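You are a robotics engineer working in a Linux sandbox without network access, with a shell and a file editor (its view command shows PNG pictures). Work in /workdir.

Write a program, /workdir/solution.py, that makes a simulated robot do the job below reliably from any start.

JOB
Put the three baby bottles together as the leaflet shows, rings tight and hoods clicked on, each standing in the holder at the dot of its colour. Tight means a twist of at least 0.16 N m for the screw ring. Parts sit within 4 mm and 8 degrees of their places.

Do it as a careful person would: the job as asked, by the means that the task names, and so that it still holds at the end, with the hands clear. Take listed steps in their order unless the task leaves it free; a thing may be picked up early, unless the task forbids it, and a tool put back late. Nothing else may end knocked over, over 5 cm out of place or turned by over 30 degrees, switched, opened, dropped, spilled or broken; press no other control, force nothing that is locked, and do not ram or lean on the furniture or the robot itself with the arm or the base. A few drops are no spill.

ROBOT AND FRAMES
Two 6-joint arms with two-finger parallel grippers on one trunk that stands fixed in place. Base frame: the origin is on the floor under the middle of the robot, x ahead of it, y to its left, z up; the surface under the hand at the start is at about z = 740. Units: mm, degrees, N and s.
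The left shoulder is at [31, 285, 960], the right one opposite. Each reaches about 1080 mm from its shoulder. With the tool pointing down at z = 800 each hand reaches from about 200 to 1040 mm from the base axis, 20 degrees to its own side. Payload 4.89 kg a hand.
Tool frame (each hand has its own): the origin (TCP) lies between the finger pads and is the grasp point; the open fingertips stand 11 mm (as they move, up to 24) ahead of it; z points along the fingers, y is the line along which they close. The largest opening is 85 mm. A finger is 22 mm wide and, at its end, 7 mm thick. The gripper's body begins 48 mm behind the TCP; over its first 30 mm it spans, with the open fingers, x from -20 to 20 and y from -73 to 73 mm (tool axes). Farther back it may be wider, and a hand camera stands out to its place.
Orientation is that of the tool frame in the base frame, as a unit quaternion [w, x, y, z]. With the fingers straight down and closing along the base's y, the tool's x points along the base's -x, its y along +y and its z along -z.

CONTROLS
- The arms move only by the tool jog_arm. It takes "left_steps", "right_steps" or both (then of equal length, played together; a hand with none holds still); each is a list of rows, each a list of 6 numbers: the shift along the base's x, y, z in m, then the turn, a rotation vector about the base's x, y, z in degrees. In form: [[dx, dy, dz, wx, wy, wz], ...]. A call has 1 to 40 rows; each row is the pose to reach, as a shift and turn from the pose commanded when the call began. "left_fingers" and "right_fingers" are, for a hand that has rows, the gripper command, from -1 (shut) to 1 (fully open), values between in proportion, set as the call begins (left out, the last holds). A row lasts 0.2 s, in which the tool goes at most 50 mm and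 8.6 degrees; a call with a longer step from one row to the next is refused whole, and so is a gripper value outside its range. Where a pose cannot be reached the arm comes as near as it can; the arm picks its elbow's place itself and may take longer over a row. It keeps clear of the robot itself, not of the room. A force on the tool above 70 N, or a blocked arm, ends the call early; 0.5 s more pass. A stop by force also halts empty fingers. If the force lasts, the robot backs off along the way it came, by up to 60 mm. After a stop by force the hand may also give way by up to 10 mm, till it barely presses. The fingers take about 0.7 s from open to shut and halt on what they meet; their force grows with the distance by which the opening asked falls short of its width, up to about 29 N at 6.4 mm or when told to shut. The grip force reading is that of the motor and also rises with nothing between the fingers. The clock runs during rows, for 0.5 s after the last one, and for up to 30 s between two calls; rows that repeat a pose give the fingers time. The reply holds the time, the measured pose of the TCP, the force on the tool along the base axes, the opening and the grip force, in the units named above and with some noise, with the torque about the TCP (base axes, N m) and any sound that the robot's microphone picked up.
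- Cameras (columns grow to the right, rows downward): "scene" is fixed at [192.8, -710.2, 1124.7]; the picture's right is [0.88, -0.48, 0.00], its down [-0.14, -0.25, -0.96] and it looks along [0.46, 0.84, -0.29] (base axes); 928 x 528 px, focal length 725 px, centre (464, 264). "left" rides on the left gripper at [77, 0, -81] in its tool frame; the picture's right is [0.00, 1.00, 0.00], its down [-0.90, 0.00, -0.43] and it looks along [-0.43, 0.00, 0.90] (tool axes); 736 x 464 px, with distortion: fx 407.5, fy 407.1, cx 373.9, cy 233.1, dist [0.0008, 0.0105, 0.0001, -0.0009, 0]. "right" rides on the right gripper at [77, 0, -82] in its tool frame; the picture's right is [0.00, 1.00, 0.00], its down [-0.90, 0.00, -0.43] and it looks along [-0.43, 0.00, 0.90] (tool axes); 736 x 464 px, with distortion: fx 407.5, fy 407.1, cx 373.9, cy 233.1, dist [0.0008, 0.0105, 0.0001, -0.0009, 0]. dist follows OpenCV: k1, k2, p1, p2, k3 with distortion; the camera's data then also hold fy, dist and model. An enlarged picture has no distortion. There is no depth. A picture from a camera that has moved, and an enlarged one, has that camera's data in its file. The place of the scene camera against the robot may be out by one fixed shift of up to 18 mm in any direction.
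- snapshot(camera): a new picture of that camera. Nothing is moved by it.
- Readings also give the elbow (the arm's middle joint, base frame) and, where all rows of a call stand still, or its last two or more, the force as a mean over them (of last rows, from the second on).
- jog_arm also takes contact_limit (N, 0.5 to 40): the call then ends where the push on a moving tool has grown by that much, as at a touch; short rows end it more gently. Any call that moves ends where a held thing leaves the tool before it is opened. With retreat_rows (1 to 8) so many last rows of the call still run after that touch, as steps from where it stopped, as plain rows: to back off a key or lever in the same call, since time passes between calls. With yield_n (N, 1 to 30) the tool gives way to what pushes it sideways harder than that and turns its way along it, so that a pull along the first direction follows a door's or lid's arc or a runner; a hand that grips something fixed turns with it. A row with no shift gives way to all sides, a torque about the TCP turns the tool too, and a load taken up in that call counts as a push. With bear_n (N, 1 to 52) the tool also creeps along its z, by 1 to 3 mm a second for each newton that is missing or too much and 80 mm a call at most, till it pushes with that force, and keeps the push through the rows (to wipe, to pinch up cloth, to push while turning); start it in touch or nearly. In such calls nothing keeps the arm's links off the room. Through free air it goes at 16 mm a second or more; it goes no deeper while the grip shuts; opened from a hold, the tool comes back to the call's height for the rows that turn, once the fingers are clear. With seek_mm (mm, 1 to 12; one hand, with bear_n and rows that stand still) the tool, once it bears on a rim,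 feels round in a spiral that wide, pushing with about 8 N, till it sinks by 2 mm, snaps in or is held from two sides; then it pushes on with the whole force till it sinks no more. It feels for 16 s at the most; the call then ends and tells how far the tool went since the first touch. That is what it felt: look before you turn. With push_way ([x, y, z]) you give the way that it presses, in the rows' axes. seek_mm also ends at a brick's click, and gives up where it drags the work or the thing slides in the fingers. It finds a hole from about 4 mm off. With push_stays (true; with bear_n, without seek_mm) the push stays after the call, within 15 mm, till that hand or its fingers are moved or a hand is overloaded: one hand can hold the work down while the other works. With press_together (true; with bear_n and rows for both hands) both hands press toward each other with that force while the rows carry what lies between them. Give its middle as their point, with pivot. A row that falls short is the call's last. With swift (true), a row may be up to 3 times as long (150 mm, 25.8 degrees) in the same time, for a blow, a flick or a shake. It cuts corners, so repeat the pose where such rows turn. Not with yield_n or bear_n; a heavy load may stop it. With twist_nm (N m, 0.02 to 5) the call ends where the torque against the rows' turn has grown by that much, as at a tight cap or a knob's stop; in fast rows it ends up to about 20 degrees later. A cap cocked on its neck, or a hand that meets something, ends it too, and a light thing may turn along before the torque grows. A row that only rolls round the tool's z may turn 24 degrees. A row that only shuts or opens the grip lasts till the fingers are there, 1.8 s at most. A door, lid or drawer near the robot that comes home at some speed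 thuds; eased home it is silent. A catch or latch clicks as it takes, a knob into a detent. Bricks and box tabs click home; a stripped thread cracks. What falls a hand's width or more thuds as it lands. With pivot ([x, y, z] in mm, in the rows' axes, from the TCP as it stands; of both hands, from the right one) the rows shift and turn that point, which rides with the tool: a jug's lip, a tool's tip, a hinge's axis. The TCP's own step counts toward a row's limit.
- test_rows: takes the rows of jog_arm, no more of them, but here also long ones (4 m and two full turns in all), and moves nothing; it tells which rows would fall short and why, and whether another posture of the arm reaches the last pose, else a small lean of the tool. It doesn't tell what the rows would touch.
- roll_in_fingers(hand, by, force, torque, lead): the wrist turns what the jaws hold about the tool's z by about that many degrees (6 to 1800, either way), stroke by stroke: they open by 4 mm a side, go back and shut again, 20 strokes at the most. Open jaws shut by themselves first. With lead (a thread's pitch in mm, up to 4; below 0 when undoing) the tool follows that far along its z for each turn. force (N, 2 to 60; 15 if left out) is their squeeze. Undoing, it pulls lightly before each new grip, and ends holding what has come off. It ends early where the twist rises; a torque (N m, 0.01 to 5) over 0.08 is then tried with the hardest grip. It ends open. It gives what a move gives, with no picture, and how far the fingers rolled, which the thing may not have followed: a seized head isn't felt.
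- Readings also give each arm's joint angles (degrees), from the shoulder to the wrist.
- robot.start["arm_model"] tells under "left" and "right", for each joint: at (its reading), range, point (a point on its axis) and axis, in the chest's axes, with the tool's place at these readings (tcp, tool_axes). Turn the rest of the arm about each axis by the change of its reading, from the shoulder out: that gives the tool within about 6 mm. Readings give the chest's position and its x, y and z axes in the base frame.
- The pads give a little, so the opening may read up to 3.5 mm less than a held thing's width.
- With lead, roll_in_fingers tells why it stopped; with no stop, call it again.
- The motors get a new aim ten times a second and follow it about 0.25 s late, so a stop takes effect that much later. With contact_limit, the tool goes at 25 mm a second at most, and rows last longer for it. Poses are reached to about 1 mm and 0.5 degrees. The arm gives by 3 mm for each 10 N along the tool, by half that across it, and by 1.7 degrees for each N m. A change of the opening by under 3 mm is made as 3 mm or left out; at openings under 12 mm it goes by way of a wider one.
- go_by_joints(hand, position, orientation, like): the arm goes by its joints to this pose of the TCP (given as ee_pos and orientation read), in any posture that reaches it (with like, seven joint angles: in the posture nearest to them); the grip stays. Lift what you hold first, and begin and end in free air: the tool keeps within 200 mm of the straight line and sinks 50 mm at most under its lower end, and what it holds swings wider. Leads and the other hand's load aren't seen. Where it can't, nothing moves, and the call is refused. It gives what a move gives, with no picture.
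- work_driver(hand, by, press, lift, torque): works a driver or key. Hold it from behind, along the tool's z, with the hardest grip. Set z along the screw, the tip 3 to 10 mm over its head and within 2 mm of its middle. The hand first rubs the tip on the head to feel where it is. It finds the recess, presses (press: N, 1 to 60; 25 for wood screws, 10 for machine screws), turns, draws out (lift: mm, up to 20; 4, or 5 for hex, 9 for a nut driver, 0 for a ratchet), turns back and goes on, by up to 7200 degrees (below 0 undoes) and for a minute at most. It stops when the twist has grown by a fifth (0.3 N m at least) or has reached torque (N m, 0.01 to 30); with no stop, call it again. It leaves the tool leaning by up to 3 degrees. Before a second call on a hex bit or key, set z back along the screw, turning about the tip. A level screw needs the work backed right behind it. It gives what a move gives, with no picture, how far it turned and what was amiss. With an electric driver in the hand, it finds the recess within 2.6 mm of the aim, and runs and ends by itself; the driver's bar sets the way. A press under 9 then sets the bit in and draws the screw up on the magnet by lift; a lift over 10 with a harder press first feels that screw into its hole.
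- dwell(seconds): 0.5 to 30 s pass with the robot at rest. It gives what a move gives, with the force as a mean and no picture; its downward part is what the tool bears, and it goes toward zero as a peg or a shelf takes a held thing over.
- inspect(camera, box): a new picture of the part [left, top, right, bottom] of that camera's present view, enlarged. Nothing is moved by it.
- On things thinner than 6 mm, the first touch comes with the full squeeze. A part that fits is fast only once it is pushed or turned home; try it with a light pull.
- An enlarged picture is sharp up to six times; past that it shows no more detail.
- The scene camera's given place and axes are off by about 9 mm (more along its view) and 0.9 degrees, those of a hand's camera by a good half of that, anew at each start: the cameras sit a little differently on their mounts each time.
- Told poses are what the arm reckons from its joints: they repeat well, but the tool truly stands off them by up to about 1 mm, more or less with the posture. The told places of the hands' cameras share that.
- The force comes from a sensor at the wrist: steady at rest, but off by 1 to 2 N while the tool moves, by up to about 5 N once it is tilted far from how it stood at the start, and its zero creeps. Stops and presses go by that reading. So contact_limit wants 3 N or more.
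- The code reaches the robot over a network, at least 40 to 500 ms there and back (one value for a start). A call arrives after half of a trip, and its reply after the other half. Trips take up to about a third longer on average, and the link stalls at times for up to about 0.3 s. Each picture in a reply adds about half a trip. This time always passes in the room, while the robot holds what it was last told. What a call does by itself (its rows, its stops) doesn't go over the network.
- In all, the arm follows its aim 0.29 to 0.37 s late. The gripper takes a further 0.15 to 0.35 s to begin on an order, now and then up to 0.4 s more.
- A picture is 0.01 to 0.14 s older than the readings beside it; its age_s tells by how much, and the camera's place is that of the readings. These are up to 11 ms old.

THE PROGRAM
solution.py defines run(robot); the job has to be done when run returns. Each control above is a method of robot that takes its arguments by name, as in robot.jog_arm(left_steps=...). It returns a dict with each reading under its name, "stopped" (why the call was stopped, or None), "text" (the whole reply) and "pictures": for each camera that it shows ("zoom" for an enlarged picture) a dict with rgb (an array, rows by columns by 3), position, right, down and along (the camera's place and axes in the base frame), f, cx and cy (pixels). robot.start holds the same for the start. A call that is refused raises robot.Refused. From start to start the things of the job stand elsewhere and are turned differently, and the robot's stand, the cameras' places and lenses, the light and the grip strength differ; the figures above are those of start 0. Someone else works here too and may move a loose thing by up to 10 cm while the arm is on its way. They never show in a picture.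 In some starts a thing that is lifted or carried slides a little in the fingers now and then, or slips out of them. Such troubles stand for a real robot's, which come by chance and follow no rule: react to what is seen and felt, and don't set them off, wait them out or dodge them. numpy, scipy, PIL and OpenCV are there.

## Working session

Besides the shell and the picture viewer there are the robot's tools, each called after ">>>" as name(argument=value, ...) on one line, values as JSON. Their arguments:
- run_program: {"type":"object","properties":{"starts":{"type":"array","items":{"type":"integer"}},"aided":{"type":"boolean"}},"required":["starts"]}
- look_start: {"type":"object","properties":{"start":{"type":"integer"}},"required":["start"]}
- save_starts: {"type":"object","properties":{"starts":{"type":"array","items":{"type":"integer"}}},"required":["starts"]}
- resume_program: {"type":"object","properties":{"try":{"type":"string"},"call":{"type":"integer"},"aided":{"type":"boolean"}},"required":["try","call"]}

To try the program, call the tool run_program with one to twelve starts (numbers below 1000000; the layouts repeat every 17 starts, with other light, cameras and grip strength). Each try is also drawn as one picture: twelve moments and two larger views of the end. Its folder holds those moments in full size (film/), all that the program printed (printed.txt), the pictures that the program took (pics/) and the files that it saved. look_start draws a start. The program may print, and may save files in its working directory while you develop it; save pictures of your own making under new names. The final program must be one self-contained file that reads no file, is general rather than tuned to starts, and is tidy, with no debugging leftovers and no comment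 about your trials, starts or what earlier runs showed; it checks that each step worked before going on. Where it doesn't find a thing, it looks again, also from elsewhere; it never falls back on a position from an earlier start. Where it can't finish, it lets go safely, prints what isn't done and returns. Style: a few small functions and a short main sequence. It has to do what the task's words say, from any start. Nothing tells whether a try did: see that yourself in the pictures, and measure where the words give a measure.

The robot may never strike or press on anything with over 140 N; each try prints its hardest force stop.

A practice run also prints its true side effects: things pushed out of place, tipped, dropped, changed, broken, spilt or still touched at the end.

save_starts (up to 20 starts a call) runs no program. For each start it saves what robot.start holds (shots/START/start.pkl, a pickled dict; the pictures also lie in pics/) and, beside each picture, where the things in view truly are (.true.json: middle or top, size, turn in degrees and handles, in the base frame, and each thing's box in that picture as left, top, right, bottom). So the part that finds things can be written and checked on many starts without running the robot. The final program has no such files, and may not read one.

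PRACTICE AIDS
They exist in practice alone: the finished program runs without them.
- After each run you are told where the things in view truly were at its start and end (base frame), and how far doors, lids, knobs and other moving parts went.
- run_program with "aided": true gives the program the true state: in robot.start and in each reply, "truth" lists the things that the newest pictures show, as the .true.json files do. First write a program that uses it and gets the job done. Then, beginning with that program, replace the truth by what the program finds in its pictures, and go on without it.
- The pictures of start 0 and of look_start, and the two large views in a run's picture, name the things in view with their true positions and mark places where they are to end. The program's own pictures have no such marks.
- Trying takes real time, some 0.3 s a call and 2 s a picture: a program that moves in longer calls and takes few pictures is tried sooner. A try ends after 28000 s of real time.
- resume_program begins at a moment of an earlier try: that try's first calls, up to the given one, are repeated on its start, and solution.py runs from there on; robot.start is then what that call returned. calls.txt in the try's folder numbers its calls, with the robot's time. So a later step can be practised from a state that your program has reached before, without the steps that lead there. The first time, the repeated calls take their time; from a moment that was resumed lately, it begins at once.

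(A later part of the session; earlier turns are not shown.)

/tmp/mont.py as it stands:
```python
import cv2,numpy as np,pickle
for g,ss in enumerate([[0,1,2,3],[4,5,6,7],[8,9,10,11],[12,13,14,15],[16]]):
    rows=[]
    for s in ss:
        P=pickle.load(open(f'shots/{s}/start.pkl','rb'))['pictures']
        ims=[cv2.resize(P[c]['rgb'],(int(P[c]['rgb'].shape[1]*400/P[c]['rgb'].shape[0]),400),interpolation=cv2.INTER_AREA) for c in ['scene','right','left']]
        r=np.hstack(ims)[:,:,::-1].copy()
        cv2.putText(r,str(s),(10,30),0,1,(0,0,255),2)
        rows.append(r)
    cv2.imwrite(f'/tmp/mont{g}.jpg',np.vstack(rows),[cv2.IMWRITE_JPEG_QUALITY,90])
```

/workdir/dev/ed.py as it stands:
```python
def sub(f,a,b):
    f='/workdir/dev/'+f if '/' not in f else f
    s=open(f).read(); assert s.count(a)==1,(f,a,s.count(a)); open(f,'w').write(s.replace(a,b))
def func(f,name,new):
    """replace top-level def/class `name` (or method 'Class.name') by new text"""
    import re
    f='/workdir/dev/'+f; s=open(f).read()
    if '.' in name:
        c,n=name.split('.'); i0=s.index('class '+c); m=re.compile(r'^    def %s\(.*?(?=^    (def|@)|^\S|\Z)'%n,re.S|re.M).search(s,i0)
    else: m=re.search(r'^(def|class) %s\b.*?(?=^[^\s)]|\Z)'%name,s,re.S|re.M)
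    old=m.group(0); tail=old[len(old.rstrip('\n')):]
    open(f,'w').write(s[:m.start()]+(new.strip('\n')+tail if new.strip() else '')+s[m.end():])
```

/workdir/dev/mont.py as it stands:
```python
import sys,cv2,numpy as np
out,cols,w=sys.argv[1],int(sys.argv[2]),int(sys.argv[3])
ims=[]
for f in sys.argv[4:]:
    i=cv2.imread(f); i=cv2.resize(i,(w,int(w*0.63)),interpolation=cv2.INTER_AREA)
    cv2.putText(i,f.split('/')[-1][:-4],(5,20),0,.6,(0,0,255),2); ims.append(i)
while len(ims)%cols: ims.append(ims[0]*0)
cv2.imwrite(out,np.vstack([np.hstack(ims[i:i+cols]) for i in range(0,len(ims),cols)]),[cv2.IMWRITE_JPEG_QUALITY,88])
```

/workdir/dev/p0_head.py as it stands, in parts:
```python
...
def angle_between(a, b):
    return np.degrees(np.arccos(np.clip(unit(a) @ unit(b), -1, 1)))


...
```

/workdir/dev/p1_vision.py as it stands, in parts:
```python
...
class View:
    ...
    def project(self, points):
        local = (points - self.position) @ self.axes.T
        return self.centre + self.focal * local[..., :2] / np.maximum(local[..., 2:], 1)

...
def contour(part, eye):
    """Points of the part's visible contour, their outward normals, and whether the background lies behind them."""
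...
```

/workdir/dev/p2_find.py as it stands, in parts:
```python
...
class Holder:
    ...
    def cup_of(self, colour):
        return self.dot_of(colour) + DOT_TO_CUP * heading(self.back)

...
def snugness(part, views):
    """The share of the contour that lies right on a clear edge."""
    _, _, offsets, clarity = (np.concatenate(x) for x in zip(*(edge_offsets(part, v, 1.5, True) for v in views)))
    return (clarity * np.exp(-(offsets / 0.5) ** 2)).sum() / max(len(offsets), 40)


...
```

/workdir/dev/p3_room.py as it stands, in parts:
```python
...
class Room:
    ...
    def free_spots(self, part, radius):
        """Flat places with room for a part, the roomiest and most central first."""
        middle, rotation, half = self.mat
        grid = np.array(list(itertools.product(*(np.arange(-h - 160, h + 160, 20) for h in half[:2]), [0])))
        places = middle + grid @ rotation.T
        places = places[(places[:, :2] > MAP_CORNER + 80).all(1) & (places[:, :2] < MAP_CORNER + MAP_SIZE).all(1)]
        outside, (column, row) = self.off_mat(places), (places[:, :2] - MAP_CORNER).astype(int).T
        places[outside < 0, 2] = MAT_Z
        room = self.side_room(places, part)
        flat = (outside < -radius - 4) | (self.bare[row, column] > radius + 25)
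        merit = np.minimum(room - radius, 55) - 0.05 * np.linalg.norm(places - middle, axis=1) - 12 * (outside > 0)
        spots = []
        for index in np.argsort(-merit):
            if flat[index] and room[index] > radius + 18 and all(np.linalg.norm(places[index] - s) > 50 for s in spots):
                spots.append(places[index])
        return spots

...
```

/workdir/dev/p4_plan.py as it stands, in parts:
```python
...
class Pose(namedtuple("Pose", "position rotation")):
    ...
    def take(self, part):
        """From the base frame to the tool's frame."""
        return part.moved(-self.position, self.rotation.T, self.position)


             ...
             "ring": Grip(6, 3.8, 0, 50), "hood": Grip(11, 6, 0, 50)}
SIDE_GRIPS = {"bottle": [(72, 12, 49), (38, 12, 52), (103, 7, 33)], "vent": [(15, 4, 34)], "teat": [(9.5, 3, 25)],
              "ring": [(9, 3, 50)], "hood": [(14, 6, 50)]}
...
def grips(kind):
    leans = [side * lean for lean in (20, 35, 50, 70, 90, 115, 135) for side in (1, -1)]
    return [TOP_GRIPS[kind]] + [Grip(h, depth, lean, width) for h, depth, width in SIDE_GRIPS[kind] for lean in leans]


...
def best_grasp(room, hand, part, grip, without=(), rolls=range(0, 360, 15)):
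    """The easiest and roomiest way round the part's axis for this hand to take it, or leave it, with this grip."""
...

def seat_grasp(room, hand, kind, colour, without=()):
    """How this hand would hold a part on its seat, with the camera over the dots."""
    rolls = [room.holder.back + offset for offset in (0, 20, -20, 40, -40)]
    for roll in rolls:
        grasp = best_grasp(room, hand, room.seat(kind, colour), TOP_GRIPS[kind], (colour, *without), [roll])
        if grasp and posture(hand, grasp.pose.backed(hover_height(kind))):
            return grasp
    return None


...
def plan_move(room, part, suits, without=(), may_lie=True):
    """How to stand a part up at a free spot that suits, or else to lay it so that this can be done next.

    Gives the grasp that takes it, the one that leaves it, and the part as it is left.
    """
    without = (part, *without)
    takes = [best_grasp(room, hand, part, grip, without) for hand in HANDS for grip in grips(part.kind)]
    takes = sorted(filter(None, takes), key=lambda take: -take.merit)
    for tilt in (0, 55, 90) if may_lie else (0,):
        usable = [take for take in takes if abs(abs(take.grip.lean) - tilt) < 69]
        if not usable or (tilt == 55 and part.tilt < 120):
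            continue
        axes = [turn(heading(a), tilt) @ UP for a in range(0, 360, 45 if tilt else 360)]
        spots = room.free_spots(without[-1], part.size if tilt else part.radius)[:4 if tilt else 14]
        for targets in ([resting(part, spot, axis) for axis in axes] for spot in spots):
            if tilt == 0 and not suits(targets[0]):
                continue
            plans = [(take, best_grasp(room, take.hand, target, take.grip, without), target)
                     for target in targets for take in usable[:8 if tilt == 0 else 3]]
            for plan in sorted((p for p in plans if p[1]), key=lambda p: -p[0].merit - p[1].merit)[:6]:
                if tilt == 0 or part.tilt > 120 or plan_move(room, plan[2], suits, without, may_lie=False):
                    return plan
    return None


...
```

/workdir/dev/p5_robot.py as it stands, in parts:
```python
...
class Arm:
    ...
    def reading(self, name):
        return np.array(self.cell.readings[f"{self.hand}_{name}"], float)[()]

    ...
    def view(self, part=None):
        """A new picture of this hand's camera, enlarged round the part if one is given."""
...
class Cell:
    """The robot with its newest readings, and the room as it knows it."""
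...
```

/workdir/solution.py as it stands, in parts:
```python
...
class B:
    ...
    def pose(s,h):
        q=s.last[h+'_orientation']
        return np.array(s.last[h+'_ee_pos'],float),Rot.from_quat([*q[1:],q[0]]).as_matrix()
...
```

```bash
cd /workdir; python3 - <<'E'
import sys; sys.path.insert(0,'dev')
from ed import *
sub('p4_plan.py','(103, 7, 33)','(108, 5, 33)')
sub('p4_plan.py','(20, 35, 50, 70, 90, 115, 135)','(20, 35, 50, 65, 90, 100, 115, 135)')
sub('p4_plan.py','''    takes = [best_grasp(room, hand, part, grip, without) for hand in HANDS for grip in grips(part.kind)]
    takes = sorted(filter(None, takes), key=lambda take: -take.merit)
''','''    takes = all_grasps(room, part, without, 15) or all_grasps(room, part, without, 4)
''')
sub('p4_plan.py','''def seat_grasp(''','''def all_grasps(room, part, without, step):
    """For each hand and grip the best grasp, tried in steps of so many degrees round the part; the best first."""
    grasps = [best_grasp(room, hand, part, grip, without, range(0, 360, step))
              for hand in HANDS for grip in grips(part.kind)]
    return sorted(filter(None, grasps), key=lambda grasp: -grasp.merit)


def seat_grasp(''')
sub('p3_room.py','''        merit = np.minimum(room - radius, 55) - 0.05 * np.linalg.norm(places - middle, axis=1) - 12 * (outside > 0)
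''','''        far = np.linalg.norm(places - (2 * middle + part.foot) / 3, axis=1)
        merit = np.minimum(room - radius, 55) - 0.06 * far - 12 * (outside > 0)
''')
E
cat > dev/dbg.py <<'E'


# ================= DEV ONLY
import time as _t, functools as _f, traceback as _tb
np.set_printoptions(precision=1, suppress=True, linewidth=200)
_S = {"n": 0, "truth": [], "clock": 0, "depth": 0, "pic": 0}
_KIND = {'baby bottle': 'bottle', 'vent insert': 'vent', 'bottle teat': 'teat', 'screw ring': 'ring', 'bottle hood': 'hood', 'bottle holder': 'holder'}
def _log(*a):
    print("%4d %6.1f %s" % (_S["n"], _S["clock"], " " * _S["depth"]), *a)
def _true(part):
    c = [t for t in _S["truth"] if _KIND.get(t["name"]) == part.kind]
    if not c: return ""
    t = min(c, key=lambda t: np.linalg.norm(np.array(t["centre"]) - part.middle))
    return " [err %s true tilt %s]" % (part.middle - t["centre"], t["tilt"])
def _d(x):
    if isinstance(x, Part): return "<%s %s t%.0f s%.2f%s>" % (x, x.foot, x.tilt, x.score, _true(x))
    if isinstance(x, Grasp): return "<%s h%g lean%g op%g m%.0f tilt%.0f>" % (x.hand, x.grip.height, x.grip.lean, x.opening, x.merit, angle_between(x.pose.rotation[:, 2], -UP))
    if isinstance(x, Arm): return x.hand
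    if isinstance(x, Pose): return "P%s" % x.position
    if isinstance(x, Holder): return "H%s %.2f" % (x.cup_of(x.order[1]), x.back)
    if isinstance(x, (Cell, Room, View)) or callable(x): return ""
    if isinstance(x, (tuple, list)): return "(" + " ".join(map(_d, x))[:700] + ")"
    if isinstance(x, float): return "%.2f" % x
    return str(x)
def _wrap(name, head=True, after=None):
    f = globals()[name]
    @_f.wraps(f)
    def g(*a, **k):
        if head: _log(name, *map(_d, a))
        _S["depth"] += 1; t0 = _t.process_time()
        try: r = f(*a, **k)
        except Trouble as e:
            _log("!!", name, e); raise
        finally: _S["depth"] -= 1
        if r is not None or not head: _log("=", name, _d(r), "cpu %.1f" % (_t.process_time() - t0) if _t.process_time() - t0 > 2 else "")
        if after: after(r, *a)
        return r
    globals()[name] = g
_call = Cell.call
def _c(self, control, **k):
    r = _call(self, control, **k); _S["n"] += 1; _S["clock"] = r.get("clock", _S["clock"])
    if r.get("truth"):
        _S["truth"] = r["truth"]["things"] if isinstance(r["truth"], dict) else r["truth"]
    extra = [l[:150] for l in r["text"].splitlines() if l.startswith("heard") or "fell short" in l or "slid" in l]
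    if r["stopped"] or extra:
        h = "left" if "left_steps" in k else "right"
        _log("  *", (r["stopped"] or "")[:110], extra, np.array(r.get(h + "_ee_pos", 0)), "F", np.array(r.get(h + "_ft_force", 0)))
    return r
Cell.call = _c
def _crop(view, parts, size=260):
    part = parts[0]; u, v = view.project(part.middle); r = part.size * 1.6 * view.focal[0] / ((part.middle - view.position) @ view.axes[2]); s = size / 2 / r
    rgb = np.ascontiguousarray(view.told['rgb'][:, :, ::-1])
    if 'dist' in view.told: rgb = cv2.undistort(rgb, np.vstack([np.c_[np.diag(view.focal), view.centre], [0, 0, 1]]), np.array(view.told['dist'], float))
    im = cv2.warpAffine(rgb, np.array([[s, 0, -(u - r) * s + .5 * s - .5], [0, s, -(v - r) * s + .5 * s - .5]]), (size, size), flags=cv2.INTER_CUBIC)
    for p, col in zip(parts, ((0, 0, 255), (0, 255, 0))):
        if p is not None:
            for a, b in view.project(contour(p, view.position)[0]):
                cv2.circle(im, (int(((a - u + r + .5) * s - .5) * 16), int(((b - v + r + .5) * s - .5) * 16)), 12, col, -1, cv2.LINE_AA, 4)
    return im
def _save(tag, view, parts):
    _S["pic"] += 1; im = _crop(view, parts); t = "%d %s" % (_S["n"], tag)
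    cv2.putText(im, t, (3, 13), 0, .45, (0, 0, 0), 3); cv2.putText(im, t, (3, 13), 0, .45, (255, 255, 255), 1)
    cv2.imwrite("fit_%04d_%03d_%s.jpg" % (_S["n"], _S["pic"], tag.split()[0]), im)
def _refind(r, part, view, *a):
    _save("refind %s" % ("%.2f/%.2f" % (r.score, snugness(r, [view])) if r else "none"), view, [part, r])
def _study(r, part, views):
    for v in views: _save("study %.2f/%.2f" % (r.score, snugness(r, views)), v, [part, r])
def _survey(r, cell):
    _log(_d(cell.room.holder), [t["centre"] for t in _S["truth"] if "holder" in t["name"]], "leaflet", cell.room.leaflet[0])
    for p in cell.room.loose: _log("   ", _d(p))
_fing = Arm.fingers
def _fi(self, gap):
    _fing(self, gap)
    if gap < 30: _log("  fingers", self.hand, gap, "->", self.reading("finger_gap"), self.reading("finger_force"), "F", self.reading("ft_force"))
Arm.fingers = _fi
_app = Arm.approach
def _ap(self, goal, *a, **k):
    r = _app(self, goal, *a, **k); _log("  approach", self.hand, goal.position, "short %.1f" % r, "off", self.pose.position - goal.position, "F", self.reading("ft_force")); return r
Arm.approach = _ap
for _n in "do_step recover take put_down examine lower_onto check_seated make_room_to_screw steady_bottle press_hood move_part".split(): _wrap(_n)
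for _n in "check_hold stroke_ring".split(): _wrap(_n, False)
_wrap("refind", False, _refind); _wrap("study", False, _study); _wrap("survey", True, _survey)
_wrap("sight_holder", False, lambda r, room, *a: _log("   ", _d(room.holder)))
_wrap("calibrate", True, lambda r, cell, hand: _log("   mount", cell.arms[hand].mount, "white", cell.arms[hand].white * 100, _d(cell.room.holder)))
_run = run
def run(robot):
    try: _run(robot)
    except Exception: print(_tb.format_exc())
    _log("END cpu %.0f" % _t.process_time())
E
cat > dev/build.sh <<'E'
#!/bin/bash
cd /workdir; cat dev/p[0-9]_*.py > solution.py
[ "$1" = dbg ] && cat dev/dbg.py >> solution.py
python3 -c "import solution" && wc -l solution.py; rm -rf __pycache__
E
chmod +x dev/build.sh; dev/build.sh dbg; python3 dev/t_plan.py 5 | head -4
```

```text
1537 solution.py
== start 5 holder [641.42 138.82 756.  ] 0 ('pink', 'yellow', 'teal')
teal bottle   [782. -38. 750.] t 0  | fit l lean0 h74 op67 m10 tilt0 -> m12 0.1s
yellow bottle [891. 375. 767.] t91  | move l lean-100 h108 op42 m-15 tilt46 -> [727. 554. 766.] t90 m10 | move l lean-65 h108 op51 m6 tilt29 -> [805. 113. 750.] t0 m1 | fit l lean0 h74 op67 m12 tilt0 -> m7 1.6s
pink bottle   [ 770. -182.  750.] t 0  | fit r lean0 h74 op67 m12 tilt0 -> m6 0.0s
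```

>>> run_program(starts=[8], aided=true)

```text
start 8: the program ran to its end; ended at 1657 s after 1078 calls; force stops 0; side effects: none; picture: runs/014_start8/film.png
truly, at the start (base frame, mm): bottle holder middle [677.0, 151.0, 767.0], turned -92.0 degrees; baby bottle middle [767.0, -32.0, 805.0], turned -98.0 degrees; vent insert middle [633.0, 441.0, 760.0], turned -130.0 degrees; bottle teat middle [609.0, -87.0, 768.0], turned -146.0 degrees; baby bottle middle [825.0, 473.0, 805.0], turned 52.0 degrees; vent insert middle [562.0, 99.0, 760.0], turned -99.0 degrees; bottle teat middle [550.0, -212.0, 763.0], turned 133.0 degrees; baby bottle middle [801.0, -129.0, 805.0], turned -43.0 degrees; vent insert middle [596.0, 383.0, 760.0], turned 132.0 degrees; bottle teat middle [538.0, -97.0, 768.0], turned -158.0 degrees; screw ring middle [722.0, 333.0, 759.0], turned -115.0 degrees; bottle hood middle [688.0, -49.0, 772.0], turned -92.0 degrees; screw ring middle [614.0, -167.0, 759.0], turned 178.0 degrees; bottle hood middle [804.0, 346.0, 772.0], turned -92.0 degrees; screw ring middle [741.0, 462.0, 759.0], turned -123.0 degrees; bottle hood middle [789.0, 185.0, 772.0], turned 83.0 degrees
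truly, at the end (base frame, mm): bottle holder middle [677.0, 151.0, 767.0], turned -92.0 degrees; baby bottle middle [691.0, 236.0, 811.0], turned -70.0 degrees; vent insert middle [683.0, 66.0, 862.0], turned -149.0 degrees; bottle teat middle [691.0, 236.0, 886.0], turned -118.0 degrees; baby bottle middle [685.0, 151.0, 811.0], turned 34.0 degrees; vent insert middle [685.0, 151.0, 862.0], turned -86.0 degrees; bottle teat middle [684.0, 66.0, 886.0], turned -139.0 degrees; baby bottle middle [684.0, 65.0, 811.0], turned -60.0 degrees; bottle teat middle [685.0, 151.0, 886.0], turned -133.0 degrees; screw ring middle [691.0, 236.0, 870.0], turned -133.0 degrees; bottle hood middle [688.0, -49.0, 772.0], turned -92.0 degrees; screw ring middle [685.0, 151.0, 870.0], turned -155.0 degrees; bottle hood middle [804.0, 346.0, 772.0], turned -92.0 degrees; screw ring middle [684.0, 65.0, 870.0], turned -140.0 degrees; bottle hood middle [789.0, 185.0, 772.0], turned 83.0 degrees; enamel tray middle [565.0, -655.0, 754.0], turned -90.0 degrees
 has moved
ring of the pink bottle: the pink bottle has moved
 957 1494.1   recover 
 963 1504.7    survey 
 990 1535.7    H[688.5 149.6 756. ] -2.13 [[677.0, 151.0, 767.0]] leaflet [887. 140. 740.]
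 990 1535.7        <teal hood [689.3 -50.4 749.9] t0 s1.00 [err [ 1.2 -1.4  0.4] true tilt 0]>
 990 1535.7        <pink hood [789.3 183.8 750.7] t0 s1.00 [err [ 0.3 -1.2  1.2] true tilt 0]>
 990 1535.7        <yellow hood [807.1 344.5 750. ] t4 s0.97 [err [ 1.7 -0.6  0.4] true tilt 0]>
 990 1535.7   make_room_to_screw  pink
 990 1535.7   = make_room_to_screw (<right h58 lean-65 op68 m-4 tilt65> <left h6 lean0 op62 m-4 tilt0>) 
 990 1535.7   steady_bottle  pink <right h58 lean-65 op68 m-4 tilt65>
 996 1545.9    = refind None 
 996 1545.9    !! steady_bottle the pink bottle has moved
ring of the pink bottle: the pink bottle has moved
 996 1545.9   recover 
1002 1556.6    survey 
1029 1587.6    H[688.5 149.3 756. ] -2.16 [[677.0, 151.0, 767.0]] leaflet [887. 140. 740.]
1029 1587.6        <teal hood [689.3 -50.3 750.1] t1 s1.00 [err [ 1.1 -1.2  0.6] true tilt 0]>
1029 1587.6        <pink hood [788.9 183.9 750.5] t1 s1.00 [err [ 0.2 -1.1  1. ] true tilt 0]>
1029 1587.6        <yellow hood [806.6 344.5 750.2] t4 s0.98 [err [ 1.4 -0.5  0.6] true tilt 0]>
1029 1587.6   make_room_to_screw  pink
1029 1587.6   = make_room_to_screw (<right h58 lean-65 op68 m-4 tilt65> <left h6 lean0 op62 m-4 tilt0>) 
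1029 1587.6   steady_bottle  pink <right h58 lean-65 op68 m-4 tilt65>
1035 1598.3    = refind None 
1035 1598.3    !! steady_bottle the pink bottle has moved
ring of the pink bottle: the pink bottle has moved
1035 1598.3   recover 
1041 1608.5    survey 
1068 1639.5    H[688.7 149.6 756. ] -2.15 [[677.0, 151.0, 767.0]] leaflet [887. 140. 740.]
1068 1639.5        <teal hood [689.5 -50.2 749.9] t1 s1.00 [err [ 1.4 -1.   0.4] true tilt 0]>
1068 1639.5        <pink hood [789.2 184.  750.6] t1 s1.00 [err [ 0.4 -0.8  1.1] true tilt 0]>
1068 1639.5        <yellow hood [807.  344.8 750.1] t4 s0.97 [err [ 1.7 -0.4  0.6] true tilt 0]>
1068 1639.5   make_room_to_screw  pink
1068 1639.5   = make_room_to_screw (<right h58 lean-65 op68 m-4 tilt65> <left h6 lean0 op62 m-4 tilt0>) 
1068 1639.5   steady_bottle  pink <right h58 lean-65 op68 m-4 tilt65>
1074 1649.6    = refind None 
1074 1649.6    !! steady_bottle the pink bottle has moved
ring of the pink bottle: the pink bottle has moved
1074 1649.6  = do_step False cpu 12.1
Not done: the pink bottle, from its ring on.
1078 1657.2  END cpu 75
```

```bash
cd /workdir; head -c 14000 runs/014_start8/printed.txt | cut -c1-230
```

```text
   5    6.6  calibrate  right
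  23   30.4     mount [ 6.1  2.7 -8.8  0.2  0.1 -0.5] white [ 1.5 -5.4] H[689. 150. 756.] -2.23
  23   30.4  calibrate  left
  43   59.2     mount [-1.  -1.5  9.6  0.4 -0.4 -0.3] white [-0.1 -4.1] H[687.7 151.  756. ] -2.35
  43   59.2  survey 
  71   93.9  H[688.4 149.8 756. ] -2.11 [[677.0, 151.0, 767.0]] leaflet [887. 140. 740.]
  71   93.9      <pink hood [790.  184.2 750.2] t1 s1.00 [err [ 0.5 -0.9  0.7] true tilt 0]>
  71   93.9      <teal hood [689.2 -50.1 750. ] t1 s1.00 [err [ 1.5 -1.2  0.5] true tilt 0]>
  71   93.9      <vent [597.  383.1 749.6] t2 s1.00 [err [ 0.7 -0.1 -0.4] true tilt 0]>
  71   93.9      <vent [635.1 443.5 749.1] t13 s1.00 [err [ 0.7  0.8 -1.2] true tilt 0]>
  71   93.9      <vent [565.6 102.4 748.8] t24 s0.99 [err [ 1.4  0.  -2. ] true tilt 0]>
  71   93.9      <yellow hood [807.1 345.  750. ] t4 s0.98 [err [ 1.7 -0.3  0.4] true tilt 0]>
  71   93.9      <teal ring [722.4 332.3 749.6] t2 s0.99 [err [ 0.8 -0.7 -0.4] true tilt 0]>
  71   93.9      <pink ring [741.7 462.1 749.8] t2 s0.97 [err [ 1.1  0.2 -0.2] true tilt 0]>
  71   93.9      <teat [ 550.6 -205.7  746.1] t24 s0.96 [err [ 1.1 -0.9 -0.4] true tilt 20]>
  71   93.9      <yellow bottle [828.3 472.6 751.4] t3 s0.89 [err [ 0.7 -0.9  1.4] true tilt 0]>
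  71   93.9      <yellow ring [ 614.4 -167.6  749.8] t5 s0.90 [err [ 0.5 -1.4 -0.3] true tilt 0]>
  71   93.9      <teat [539.2 -98.1 750.4] t3 s0.82 [err [ 0.5 -0.6  0.4] true tilt 0]>
  71   93.9      <teat [609.7 -87.9 749.9] t1 s0.84 [err [ 0.4 -1.1 -0.1] true tilt 0]>
  71   93.9      <pink bottle [ 802.9 -130.1  752.1] t2 s0.82 [err [ 0.1 -0.3  2.1] true tilt 0]>
  71   93.9      <teal bottle [768.8 -33.8 751.3] t2 s0.80 [err [ 0.1 -0.6  1.3] true tilt 0]>
  71   93.9  do_step  bottle teal
  71   93.9   examine  <teal bottle [768.8 -33.8 751.3] t2 s0.80 [err [ 0.1 -0.6  1.3] true tilt 0]> right
  79  114.8    = study <teal bottle [768.7 -33.4 751.3] t0 s0.84 [err [ 1.4 -1.3  1.3] true tilt 0]> 
  79  114.8   = examine <teal bottle [768.5 -33.3 750. ] t0 s0.87 [err [ 1.5 -1.3  0. ] true tilt 0]> 
  79  114.8   take  <teal bottle [768.5 -33.3 750. ] t0 s0.87 [err [ 1.5 -1.3  0. ] true tilt 0]> <left h74 lean0 op67 m12 tilt0>
  84  126.6    = refind <teal bottle [767.5 -32.2 750. ] t0 s0.79 [err [ 0.5 -0.2  0. ] true tilt 0]> 
  87  134.2      approach left [767.5 -32.2 833.3] short -0.1 off [ 0.1 -0.4 -0.1] F [0.7 0.1 0.2]
  88  136.2      fingers left 0 -> 48.4 26.4 F [0.6 0.  0.1]
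  90  139.1   = take left 
  94  143.7    = refind <teal bottle [691.8 235.9 905.9] t0 s0.86 [err [ 0.9 -0.  -0.1] true tilt 0]> 
  94  143.7   = check_hold 0.83 
  94  143.7   = sight_holder None 
  94  143.7       H[687.5 151.1 756. ] -2.31
  94  143.7   lower_onto left <teal bottle [691. 237. 756.] t0 s0.00 [err [  -0.    1. -150.] true tilt 0]>
  96  150.4      * stopped in row 17 (left hand): the force on the tool changed by as much as was asked; the commanded pose now l [] [691.  236.9 839.2] F [0.3 0.5 1.1]
  96  150.4      approach left [690.5 236.7 839.3] short -0.1 off [ 0.5  0.2 -0.1] F [0.3 0.5 1.1]
  99  154.8   check_seated  left <teal bottle [691. 237. 756.] t0 s0.00 [err [1. 0. 0.] true tilt 0]>
 100  154.8    = refind None 
 100  154.8    examine  <teal bottle [691. 237. 756.] t0 s0.00 [err [1. 0. 0.] true tilt 0]> left
 107  168.7     = study <teal bottle [689.5 236.6 757.7] t1 s0.61 [err [ 0.3 -0.   1.7] true tilt 0]> 
 107  168.7    = examine <teal bottle [689.5 236.6 757.7] t1 s0.61 [err [ 0.3 -0.   1.7] true tilt 0]> 
 107  168.7  = do_step True cpu 2.7
 107  168.7  do_step  bottle yellow
 107  168.7   examine  <yellow bottle [828.3 472.6 751.4] t3 s0.89 [err [ 0.7 -0.9  1.4] true tilt 0]> left
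 113  180.8    = study <yellow bottle [826.3 473.2 751.7] t1 s0.87 [err [ 0.4 -0.1  1.7] true tilt 0]> 
 113  180.8   = examine <yellow bottle [825.4 472.6 750. ] t0 s0.85 [err [ 0.4 -0.4  0. ] true tilt 0]> 
 113  180.8   take  <yellow bottle [825.4 472.6 750. ] t0 s0.85 [err [ 0.4 -0.4  0. ] true tilt 0]> <left h74 lean0 op67 m12 tilt0>
 116  185.1    = refind <yellow bottle [826.3 473.4 750. ] t0 s0.94 [err [1.3 0.4 0. ] true tilt 0]> 
 119  192.7      approach left [826.3 473.4 833.3] short 0.1 off [ 0.1 -0.3  0.1] F [0.6 0.1 0. ]
 120  194.9      fingers left 0 -> 48.8 27.3 F [ 0.9 -0.1  0.2]
 122  197.8   = take left 
 126  202.8    = refind <yellow bottle [686.6 151.1 905.8] t0 s0.92 [err [ 1.   0.3 -0.2] true tilt 0]> 
 126  202.8   = check_hold 0.54 
 126  202.8   = sight_holder None 
 126  202.8       H[687.5 151.4 756. ] -2.34
 126  202.8   lower_onto left <yellow bottle [687.5 151.4 756. ] t0 s0.00 [err [ -2.5 -85.6   0. ] true tilt 0]>
 128  209.4      * stopped in row 17 (left hand): the force on the tool changed by as much as was asked; the commanded pose now l [] [687.6 150.5 839.3] F [0.6 0.  0.9]
 128  209.4      approach left [687.5 151.  839.6] short -0.3 off [ 0.1 -0.5 -0.3] F [0.6 0.  0.9]
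 131  213.8   check_seated  left <yellow bottle [687.5 151.4 756. ] t0 s0.00 [err [1.5 0.4 0. ] true tilt 0]>
 132  213.8    = refind <yellow bottle [686.5 151.1 756. ] t0 s0.35 [err [0.5 0.1 0. ] true tilt 0]> 
 132  213.8  = do_step True 
 132  213.8  do_step  bottle pink
 132  213.8   examine  <pink bottle [ 802.9 -130.1  752.1] t2 s0.82 [err [ 0.1 -0.3  2.1] true tilt 0]> right
 140  229.2    = study <pink bottle [ 803.  -129.5  751.2] t1 s0.93 [err [ 1.3 -0.1  1.2] true tilt 0]> 
 140  229.2   = examine <pink bottle [ 802.6 -129.3  750. ] t0 s0.93 [err [ 1.6 -0.3  0. ] true tilt 0]> 
 140  229.2   take  <pink bottle [ 802.6 -129.3  750. ] t0 s0.93 [err [ 1.6 -0.3  0. ] true tilt 0]> <right h74 lean0 op67 m12 tilt0>
 143  234.8    = refind <pink bottle [ 802.6 -129.4  750. ] t0 s0.83 [err [ 1.6 -0.4  0. ] true tilt 0]> 
 146  242.6      approach right [ 802.6 -129.4  833.3] short -0.8 off [-0.1  0.1 -0.8] F [-0.6 -0.3  0. ]
 147  244.8      fingers right 0 -> 48.8 26.9 F [-0.5 -0.5  0.3]
 149  247.7   = take right 
 153  252.1    = refind <pink bottle [683.7  65.8 905.9] t0 s0.78 [err [ 1.8 -0.2 -0.1] true tilt 0]> 
 153  252.1   = check_hold 0.72 
 153  252.1   = sight_holder None 
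 153  252.1       H[688.9 150.3 756. ] -2.24
 153  252.1   lower_onto right <pink bottle [685.6  64.3 756. ] t0 s0.00 [err [ -0.4 -86.7   0. ] true tilt 0]>
 155  258.9      * stopped in row 17 (right hand): the force on the tool changed by as much as was asked; the commanded pose now  [] [685.3  63.5 839.2] F [-0.4  0.2  0.7]
 155  258.9      approach right [684.8  64.1 839.1] short 0.1 off [ 0.5 -0.6  0.1] F [-0.4  0.2  0.7]
 158  263.1   check_seated  right <pink bottle [685.6  64.3 756. ] t0 s0.00 [err [ 1.6 -0.7  0. ] true tilt 0]>
 159  263.1    = refind <pink bottle [685.   63.8 756. ] t0 s0.38 [err [ 1.  -1.2  0. ] true tilt 0]> 
 159  263.1  = do_step True 
 159  263.1  do_step  vent teal
 159  263.1   examine  <vent [597.  383.1 749.6] t2 s1.00 [err [ 0.7 -0.1 -0.4] true tilt 0]> left
 168  279.7    = study <vent [595.6 382.6 750.8] t2 s1.00 [err [-0.1 -0.1  0.8] true tilt 0]> 
 168  279.7   = examine <vent [596.  383.1 750. ] t0 s1.00 [err [-0.   0.1  0. ] true tilt 0]> 
 168  279.7   take  <vent [596.  383.1 750. ] t0 s1.00 [err [-0.   0.1  0. ] true tilt 0]> <left h15 lean0 op52 m12 tilt0>
 171  285.9    = refind <vent [595.9 383.2 750. ] t0 s1.00 [err [-0.1  0.2  0. ] true tilt 0]> 
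 174  292.2      approach left [595.9 383.2 784. ] short 0.4 off [ 0.1 -0.   0.4] F [0.7 0.  0.7]
 175  294.2      fingers left 0 -> 33.7 26.3 F [0.8 0.  0.7]
 177  297.1   = take left 
 181  301.4    = refind <vent [692.2 236.6 946.7] t0 s0.86 [err [ 0.2  0.5 -0.3] true tilt 0]> 
 181  301.4   = check_hold 0.23 
 181  301.4   = sight_holder None 
 181  301.4       H[687.5 151.2 756. ] -2.33
 181  301.4   lower_onto left <vent [690.9 237.1 852. ] t0 s0.00 [err [ -1.1   1.1 -95. ] true tilt 0]>
 183  307.3      * stopped in row 17 (left hand): the force on the tool changed by as much as was asked; the commanded pose now l [] [691.8 236.5 888.1] F [1.  0.7 0.5]
 183  307.3      approach left [691.1 236.7 886.4] short 1.7 off [ 0.7 -0.2  1.7] F [1.  0.7 0.5]
 186  311.7   check_seated  left <vent [690.9 237.1 852. ] t0 s0.00 [err [-0.1  1.1  0. ] true tilt 0]>
 187  311.7    = refind <vent [691.2 237.  852. ] t0 s1.00 [err [0.2 1.  0. ] true tilt 0]> 
 187  311.7  = do_step True 
 187  311.7  do_step  vent yellow
 187  311.7   examine  <vent [565.6 102.4 748.8] t24 s0.99 [err [ 1.4  0.  -2. ] true tilt 0]> left
 194  323.2    = study <vent [561.9  99.1 751.1] t2 s0.99 [err [0.2 0.3 1.1] true tilt 0]> 
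 194  323.2   = examine <vent [562.3  99.4 750. ] t0 s1.00 [err [0.3 0.4 0. ] true tilt 0]> 
 194  323.2   take  <vent [562.3  99.4 750. ] t0 s1.00 [err [0.3 0.4 0. ] true tilt 0]> <left h15 lean0 op52 m12 tilt0>
 197  330.0    = refind <vent [562.3  99.4 750. ] t0 s1.00 [err [0.3 0.4 0. ] true tilt 0]> 
 200  336.2      approach left [562.3  99.4 784. ] short 0.5 off [-0.6  0.3  0.5] F [ 1.   0.  -0.2]
 201  338.2      fingers left 0 -> 33.7 26.9 F [ 0.9 -0.2 -0.1]
 203  341.1   = take left 
 207  345.1    = refind <vent [687.8 151.8 946.3] t0 s0.91 [err [ 0.7  0.7 -0.7] true tilt 0]> 
 207  345.1   = check_hold 0.64 
 207  345.1   = sight_holder None 
 207  345.1       H[687.5 151.2 756. ] -2.33
 207  345.1   lower_onto left <vent [687.5 151.2 852. ] t0 s0.00 [err [ -3.5 -84.8   0. ] true tilt 0]>
 209  351.1      * stopped in row 17 (left hand): the force on the tool changed by as much as was asked; the commanded pose now l [] [686.9 150.4 888.2] F [0.8 0.6 0.6]
 209  351.1      approach left [686.4 151.  886.5] short 1.7 off [ 0.5 -0.6  1.7] F [0.8 0.6 0.6]
 212  355.3   check_seated  left <vent [687.5 151.2 852. ] t0 s0.00 [err [0.5 0.2 0. ] true tilt 0]>
 213  355.3    = refind <vent [687.5 151.2 852. ] t0 s1.00 [err [0.5 0.2 0. ] true tilt 0]> 
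 213  355.3  = do_step True 
 213  355.3  do_step  vent pink
 213  355.3   examine  <vent [635.1 443.5 749.1] t13 s1.00 [err [ 0.7  0.8 -1.2] true tilt 0]> left
 220  368.8    = study <vent [632.8 441.9 751.1] t2 s1.00 [err [0.  0.6 1.1] true tilt 0]> 
 220  368.8   = examine <vent [633.1 441.3 750. ] t0 s1.00 [err [0.1 0.3 0. ] true tilt 0]> 
 220  368.8   take  <vent [633.1 441.3 750. ] t0 s1.00 [err [0.1 0.3 0. ] true tilt 0]> <left h15 lean0 op52 m12 tilt0>
 223  372.1    = refind <vent [633.1 441.6 750. ] t0 s1.00 [err [0.1 0.6 0. ] true tilt 0]> 
 226  378.4      approach left [633.1 441.6 784. ] short 0.4 off [0.  0.6 0.4] F [ 0.6  0.5 -0.4]
 227  380.6      fingers left 0 -> 33.1 26.1 F [0.9 0.6 2.3]
 229  383.5   = take left 
 233  388.7    = refind <vent [683.7  65.8 946.7] t0 s0.96 [err [ 0.7 -0.2 -0.3] true tilt 0]> 
 233  388.7   = check_hold 0.86 
 233  388.7   = sight_holder None 
 233  388.7       H[687.6 151.  756. ] -2.33
 233  388.7   lower_onto left <vent [684.1  65.  852. ] t0 s0.00 [err [ -2.9 -86.    0. ] true tilt 0]>
 235  394.7      * stopped in row 17 (left hand): the force on the tool changed by as much as was asked; the commanded pose now l [] [684.4  64.6 888.2] F [0.5 0.4 0.7]
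 235  394.7      approach left [683.8  64.6 886.4] short 1.8 off [0.6 0.  1.8] F [0.5 0.4 0.7]
 238  399.1   check_seated  left <vent [684.1  65.  852. ] t0 s0.00 [err [0.1 0.  0. ] true tilt 0]>
 239  399.1    = refind <vent [684.5  64.8 852. ] t0 s1.00 [err [ 0.5 -0.2  0. ] true tilt 0]> 
 239  399.1  = do_step True 
 239  399.1  do_step  teat teal
 239  399.1   examine  <teat [609.7 -87.9 749.9] t1 s0.84 [err [ 0.4 -1.1 -0.1] true tilt 0]> right
 248  417.3    = study <teat [610.3 -87.4 751.2] t0 s0.91 [err [ 1.3 -0.3  1.2] true tilt 0]> 
 248  417.3   = examine <teat [610.2 -87.3 750. ] t0 s0.88 [err [ 1.2 -0.3  0. ] true tilt 0]> 
 248  417.3   take  <teat [610.2 -87.3 750. ] t0 s0.88 [err [ 1.2 -0.3  0. ] true tilt 0]> <left h8 lean0 op43 m8 tilt0>
 254  429.2    = refind <teat [609.2 -86.8 750. ] t0 s0.82 [err [0.2 0.2 0. ] true tilt 0]> 
 257  436.4      approach left [609.2 -86.8 778.2] short 0.3 off [-0.2 -0.3  0.3] F [ 0.7  0.1 -0.2]
 258  437.7      fingers left 22 -> 23.6 3.4 F [ 0.8  0.  -0.2]
 260  440.6   = take left 
 264  445.6    = refind <teat [690.3 237.3 962.4] t0 s0.77 [err [0.3 1.3 0.4] true tilt 0]> 
 264  445.6   = check_hold 0.60 
 264  445.6   = sight_holder None 
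 264  445.6       H[687.4 151.2 756. ] -2.34
 264  445.6   lower_onto left <teat [691.  237.2 868. ] t0 s0.00 [err [  1.    1.2 -94. ] true tilt 0]>
 266  451.7      * stopped in row 17 (left hand): the force on the tool changed by as much as was asked; the commanded pose now l [] [690.9 236.4 898.3] F [ 0.4  0.2 -0.8]
 266  451.7      approach left [690.9 236.4 896.4] short 1.9 off [ 0.  -0.   1.9] F [ 0.4  0.2 -0.8]
 269  455.9   check_seated  left <teat [691.  237.2 868. ] t0 s0.00 [err [-0.   1.2  0. ] true tilt 0]>
 270  455.9    = refind <teat [691.  236.8 868. ] t0 s0.79 [err [-0.   0.8  0. ] true tilt 0]> 
 270  455.9  = do_step True 
 270  455.9  do_step  teat yellow
 270  455.9   examine  <teat [539.2 -98.1 750.4] t3 s0.82 [err [ 0.5 -0.6  0.4] true tilt 0]> right
 278  470.6    = study <teat [539.1 -97.6 750.5] t0 s0.83 [err [ 1.2 -0.6  0.5] true tilt 0]> 
 278  470.6   = examine <teat [539.2 -97.6 750. ] t0 s0.83 [err [ 1.2 -0.6  0. ] true tilt 0]> 
 278  470.6   take  <teat [539.2 -97.6 750. ] t0 s0.83 [err [ 1.2 -0.6  0. ] true tilt 0]> <left h8 lean0 op43 m8 tilt0>
 285  486.8    = refind <teat [538.3 -96.9 750. ] t0 s0.81 [err [0.3 0.1 0. ] true tilt 0]> 
 288  493.8      approach left [538.3 -96.9 778.2] short 0.2 off [-0.3 -0.5  0.2] F [0.7 0.4 0.3]
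 289  495.1      fingers left 22 -> 23.6 3.0 F [0.5 0.6 0.2]
 291  498.0   = take left 
 295  502.8    = refind <teat [687.9 151.3 962.5] t0 s0.75 [err [-0.2  0.3 -0.5] true tilt 0]> 
 295  502.8   = check_hold 0.58 
 295  502.8   = sight_holder None 
 295  502.8       H[687.5 150.8 756. ] -2.35
 295  502.8   lower_onto left <teat [687.5 150.8 868. ] t0 s0.00 [err [ -3.5 -85.2   0. ] true tilt 0]>
 
```

```bash
cd /workdir; grep -n "do_step  ring teal" runs/014_start8/printed.txt; awk '$1>=295 && $1<470' runs/014_start8/printed.txt | cut -c1-190 | grep -v "sight_holder\|= take\| \* stopped" | head -60; ls runs/014_start8/ | grep fit_ | awk -F_ '$2>=90 && $2<480' | tr '\n' ' '
```

```text
211: 362  627.8  do_step  ring teal
 295  502.8    = refind <teat [687.9 151.3 962.5] t0 s0.75 [err [-0.2  0.3 -0.5] true tilt 0]> 
 295  502.8   = check_hold 0.58 
 295  502.8       H[687.5 150.8 756. ] -2.35
 295  502.8   lower_onto left <teat [687.5 150.8 868. ] t0 s0.00 [err [ -3.5 -85.2   0. ] true tilt 0]>
 297  508.9      approach left [686.8 150.2 896.4] short 0.2 off [ 0.2 -0.1  0.2] F [1.  0.9 1.3]
 300  513.1   check_seated  left <teat [687.5 150.8 868. ] t0 s0.00 [err [1.5 0.8 0. ] true tilt 0]>
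 301  513.1    = refind <teat [686.5 150.4 868. ] t0 s0.78 [err [0.5 0.4 0. ] true tilt 0]> 
 301  513.1  = do_step True cpu 2.3
 301  513.1  do_step  teat pink
 301  513.1   examine  <teat [ 550.6 -205.7  746.1] t24 s0.96 [err [ 1.1 -0.9 -0.4] true tilt 20]> right
 309  527.8    = study <teat [ 550.4 -206.2  746. ] t20 s0.87 [err [ 0.3 -0.3 -0. ] true tilt 20]> 
 309  527.8   = examine <teat [ 550.4 -206.2  746. ] t20 s0.87 [err [ 0.3 -0.3 -0. ] true tilt 20]> 
 309  527.8   move_part  <teat [ 550.4 -206.2  746. ] t20 s0.87 [err [ 0.3 -0.3 -0. ] true tilt 20]> 
 309  527.8    take  <teat [ 550.4 -206.2  746. ] t20 s0.87 [err [ 0.3 -0.3 -0. ] true tilt 20]> <left h9.5 lean-20 op43 m8 tilt0>
 315  543.0     = refind <teat [ 549.9 -205.1  746. ] t20 s0.99 [err [-0.2  0.8 -0. ] true tilt 20]> 
 318  550.0       approach left [ 549.9 -208.3  776.2] short 0.1 off [0.6 0.4 0.1] F [0.8 0.4 0. ]
 319  552.6       fingers left 22 -> 23.6 5.1 F [0.7 0.6 0.1]
 321  555.4    put_down left <left h9.5 lean-20 op43 m4 tilt20> <teat [560.1 -11.7 750. ] t0 s0.87 [err [ 10.1 200.3 -89. ] true tilt 20]>
 325  561.7      = refind <teat [560.3 -12.7 789.9] t0 s0.72 [err [-0.8 -0.7  0.9] true tilt 1]> 
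 325  561.7     = check_hold 0.42 
 327  565.7       approach left [553.3  -7.  779.5] short -0.0 off [-0.2 -0.7 -0. ] F [0.  0.6 2.8]
 330  570.1    = put_down <teat [559.9 -12.3 750. ] t0 s0.72 [err [-0.1 -0.2 -0. ] true tilt 0]> 
 330  570.1   = move_part <teat [559.9 -12.3 750. ] t0 s0.72 [err [-0.1 -0.2 -0. ] true tilt 0]> 
 330  570.1   examine  <teat [559.9 -12.3 750. ] t0 s0.72 [err [-0.1 -0.2 -0. ] true tilt 0]> right
 339  586.8    = study <teat [561.3 -12.2 750.5] t0 s0.85 [err [ 1.2 -0.2  0.5] true tilt 0]> 
 339  586.8   = examine <teat [561.2 -12.2 750. ] t0 s0.85 [err [ 1.2 -0.2  0. ] true tilt 0]> 
 339  586.8   take  <teat [561.2 -12.2 750. ] t0 s0.85 [err [ 1.2 -0.2  0. ] true tilt 0]> <left h8 lean0 op43 m8 tilt0>
 346  602.0    = refind <teat [560.4 -11.4 750. ] t0 s0.81 [err [0.4 0.6 0. ] true tilt 0]> 
 349  608.9      approach left [560.4 -11.4 778.2] short -0.0 off [-0.1  0.1 -0. ] F [1.1 0.3 0.1]
 350  610.3      fingers left 22 -> 23.6 3.1 F [0.7 0.5 0.2]
 356  617.3    = refind <teat [684.   66.  963.1] t0 s0.77 [err [0.  0.  0.1] true tilt 0]> 
 356  617.3   = check_hold 0.35 
 356  617.3       H[687.5 151.  756. ] -2.35
 356  617.3   lower_onto left <teat [684.   65.1 868. ] t0 s0.00 [err [ -2.  -84.9   0. ] true tilt 0]>
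 358  623.5      approach left [683.9  64.7 896.3] short 0.3 off [ 0.2 -0.5  0.3] F [0.5 0.7 0.8]
 361  627.8   check_seated  left <teat [684.   65.1 868. ] t0 s0.00 [err [0.  1.1 0. ] true tilt 0]>
 362  627.8    = refind <teat [684.1  64.7 868. ] t0 s0.78 [err [0.1 0.7 0. ] true tilt 0]> 
 362  627.8  = do_step True cpu 4.9
 362  627.8  do_step  ring teal
 362  627.8   examine  <teal ring [722.4 332.3 749.6] t2 s0.99 [err [ 0.8 -0.7 -0.4] true tilt 0]> left
 369  640.0    = study <teal ring [721.8 333.2 751. ] t0 s0.96 [err [-0.2  0.2  1. ] true tilt 0]> 
 369  640.0   = examine <teal ring [722.1 333.3 750. ] t0 s0.97 [err [0.1 0.3 0. ] true tilt 0]> 
 369  640.0   take  <teal ring [722.1 333.3 750. ] t0 s0.97 [err [0.1 0.3 0. ] true tilt 0]> <left h6 lean0 op68 m9 tilt0>
 372  646.8    = refind <teal ring [722.3 333.2 750. ] t0 s0.97 [err [0.3 0.2 0. ] true tilt 0]> 
 375  653.0      approach left [722.3 333.2 773.3] short 0.1 off [-0.3  0.3  0.1] F [ 0.8 -0.1 -0.1]
 376  655.2      fingers left 0 -> 49.1 26.8 F [ 0.8 -0.1  0. ]
 382  662.1    = refind <teal ring [691.2 237.8 951.2] t0 s0.85 [err [ 0.2  0.8 -0.8] true tilt 0]> 
 382  662.1   = check_hold 1.10 
 382  662.1       H[687.6 151.4 756. ] -2.34
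 382  662.1   lower_onto left <teal ring [691.1 237.3 861. ] t0 s0.00 [err [  0.1   0.3 -91. ] true tilt 0]>
 384  668.2      approach left [690.7 236.6 884.5] short -0.7 off [ 0.3 -0.3 -0.7] F [1.2 0.7 0.7]
 387  672.5   check_seated  left <teal ring [691.1 237.3 861. ] t0 s0.00 [err [0.1 1.3 0. ] true tilt 0]>
 388  672.5    = refind <teal ring [691.  236.6 861. ] t0 s0.98 [err [-0.   0.6  0. ] true tilt 0]> 
 388  672.5   make_room_to_screw  teal
 388  672.5   = make_room_to_screw (<right h58 lean-65 op68 m-4 tilt65> <left h6 lean0 op62 m-4 tilt0>) 
 388  672.5   steady_bottle  teal <right h58 lean-65 op68 m-4 tilt65>
 394  684.2    = refind None 
 394  684.2    !! steady_bottle the teal bottle has moved
 394  684.2   recover 
 400  695.6    survey 
fit_0094_004_refind.jpg fit_0100_005_refind.jpg fit_0107_006_study.jpg fit_0107_007_study.jpg fit_0113_008_study.jpg fit_0113_009_study.jpg fit_0116_010_refind.jpg fit_0126_011_refind.jpg fit_0132_012_refind.jpg fit_0140_013_study.jpg fit_0140_014_study.jpg fit_0143_015_refind.jpg fit_0153_016_refind.jpg fit_0159_017_refind.jpg fit_0168_018_study.jpg fit_0168_019_study.jpg fit_0171_020_refind.jpg fit_0181_021_refind.jpg fit_0187_022_refind.jpg fit_0194_023_study.jpg fit_0194_024_study.jpg fit_0197_025_refind.jpg fit_0207_026_refind.jpg fit_0213_027_refind.jpg fit_0220_028_study.jpg fit_0220_029_study.jpg fit_0223_030_refind.jpg fit_0233_031_refind.jpg fit_0239_032_refind.jpg fit_0248_033_study.jpg fit_0248_034_study.jpg fit_0254_035_refind.jpg fit_0264_036_refind.jpg fit_0270_037_refind.jpg fit_0278_038_study.jpg fit_0278_039_study.jpg fit_0285_040_refind.jpg fit_0295_041_refind.jpg fit_0301_042_refind.jpg fit_0309_043_study.jpg fit_0309_044_study.jpg fit_0315_045_refind.jpg fit_0325_046_refind.jpg fit_0339_047_study.jpg fit_0339_048_study.jpg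 fit_0346_049_refind.jpg fit_0356_050_refind.jpg fit_0362_051_refind.jpg fit_0369_052_study.jpg fit_0369_053_study.jpg fit_0372_054_refind.jpg fit_0382_055_refind.jpg fit_0388_056_refind.jpg fit_0394_057_refind.jpg fit_0434_058_refind.jpg fit_0473_059_refind.jpg 
```

```bash
cd /workdir/runs/014_start8; python3 ../../dev/mont.py ../../tmp/a.jpg 6 260 fit_0084* fit_0094* fit_0100* fit_0107* fit_0132* fit_0181* fit_0187* fit_0264* fit_0270* fit_0315* fit_0325* fit_0382* fit_0388* fit_0394* fit_0434* fit_0372* fit_0346*; ls pics | wc -l; ls pics | sed -n 100,125p | tr '\n' ' '
```

```text
464
1099_zoom.png 1110_right.json 1110_right.png 1113_right.json 1113_right.png 1116_right.json 1116_right.png 1119_right.json 1119_right.png 1124_left.json 1124_left.png 1127_left.json 1127_left.png 1130_left.json 1130_left.png 1133_left.json 1133_left.png 1139_zoom.json 1139_zoom.png 115_left.json 115_left.png 122_zoom.json 122_zoom.png 127_zoom.json 127_zoom.png 130_zoom.json 
```

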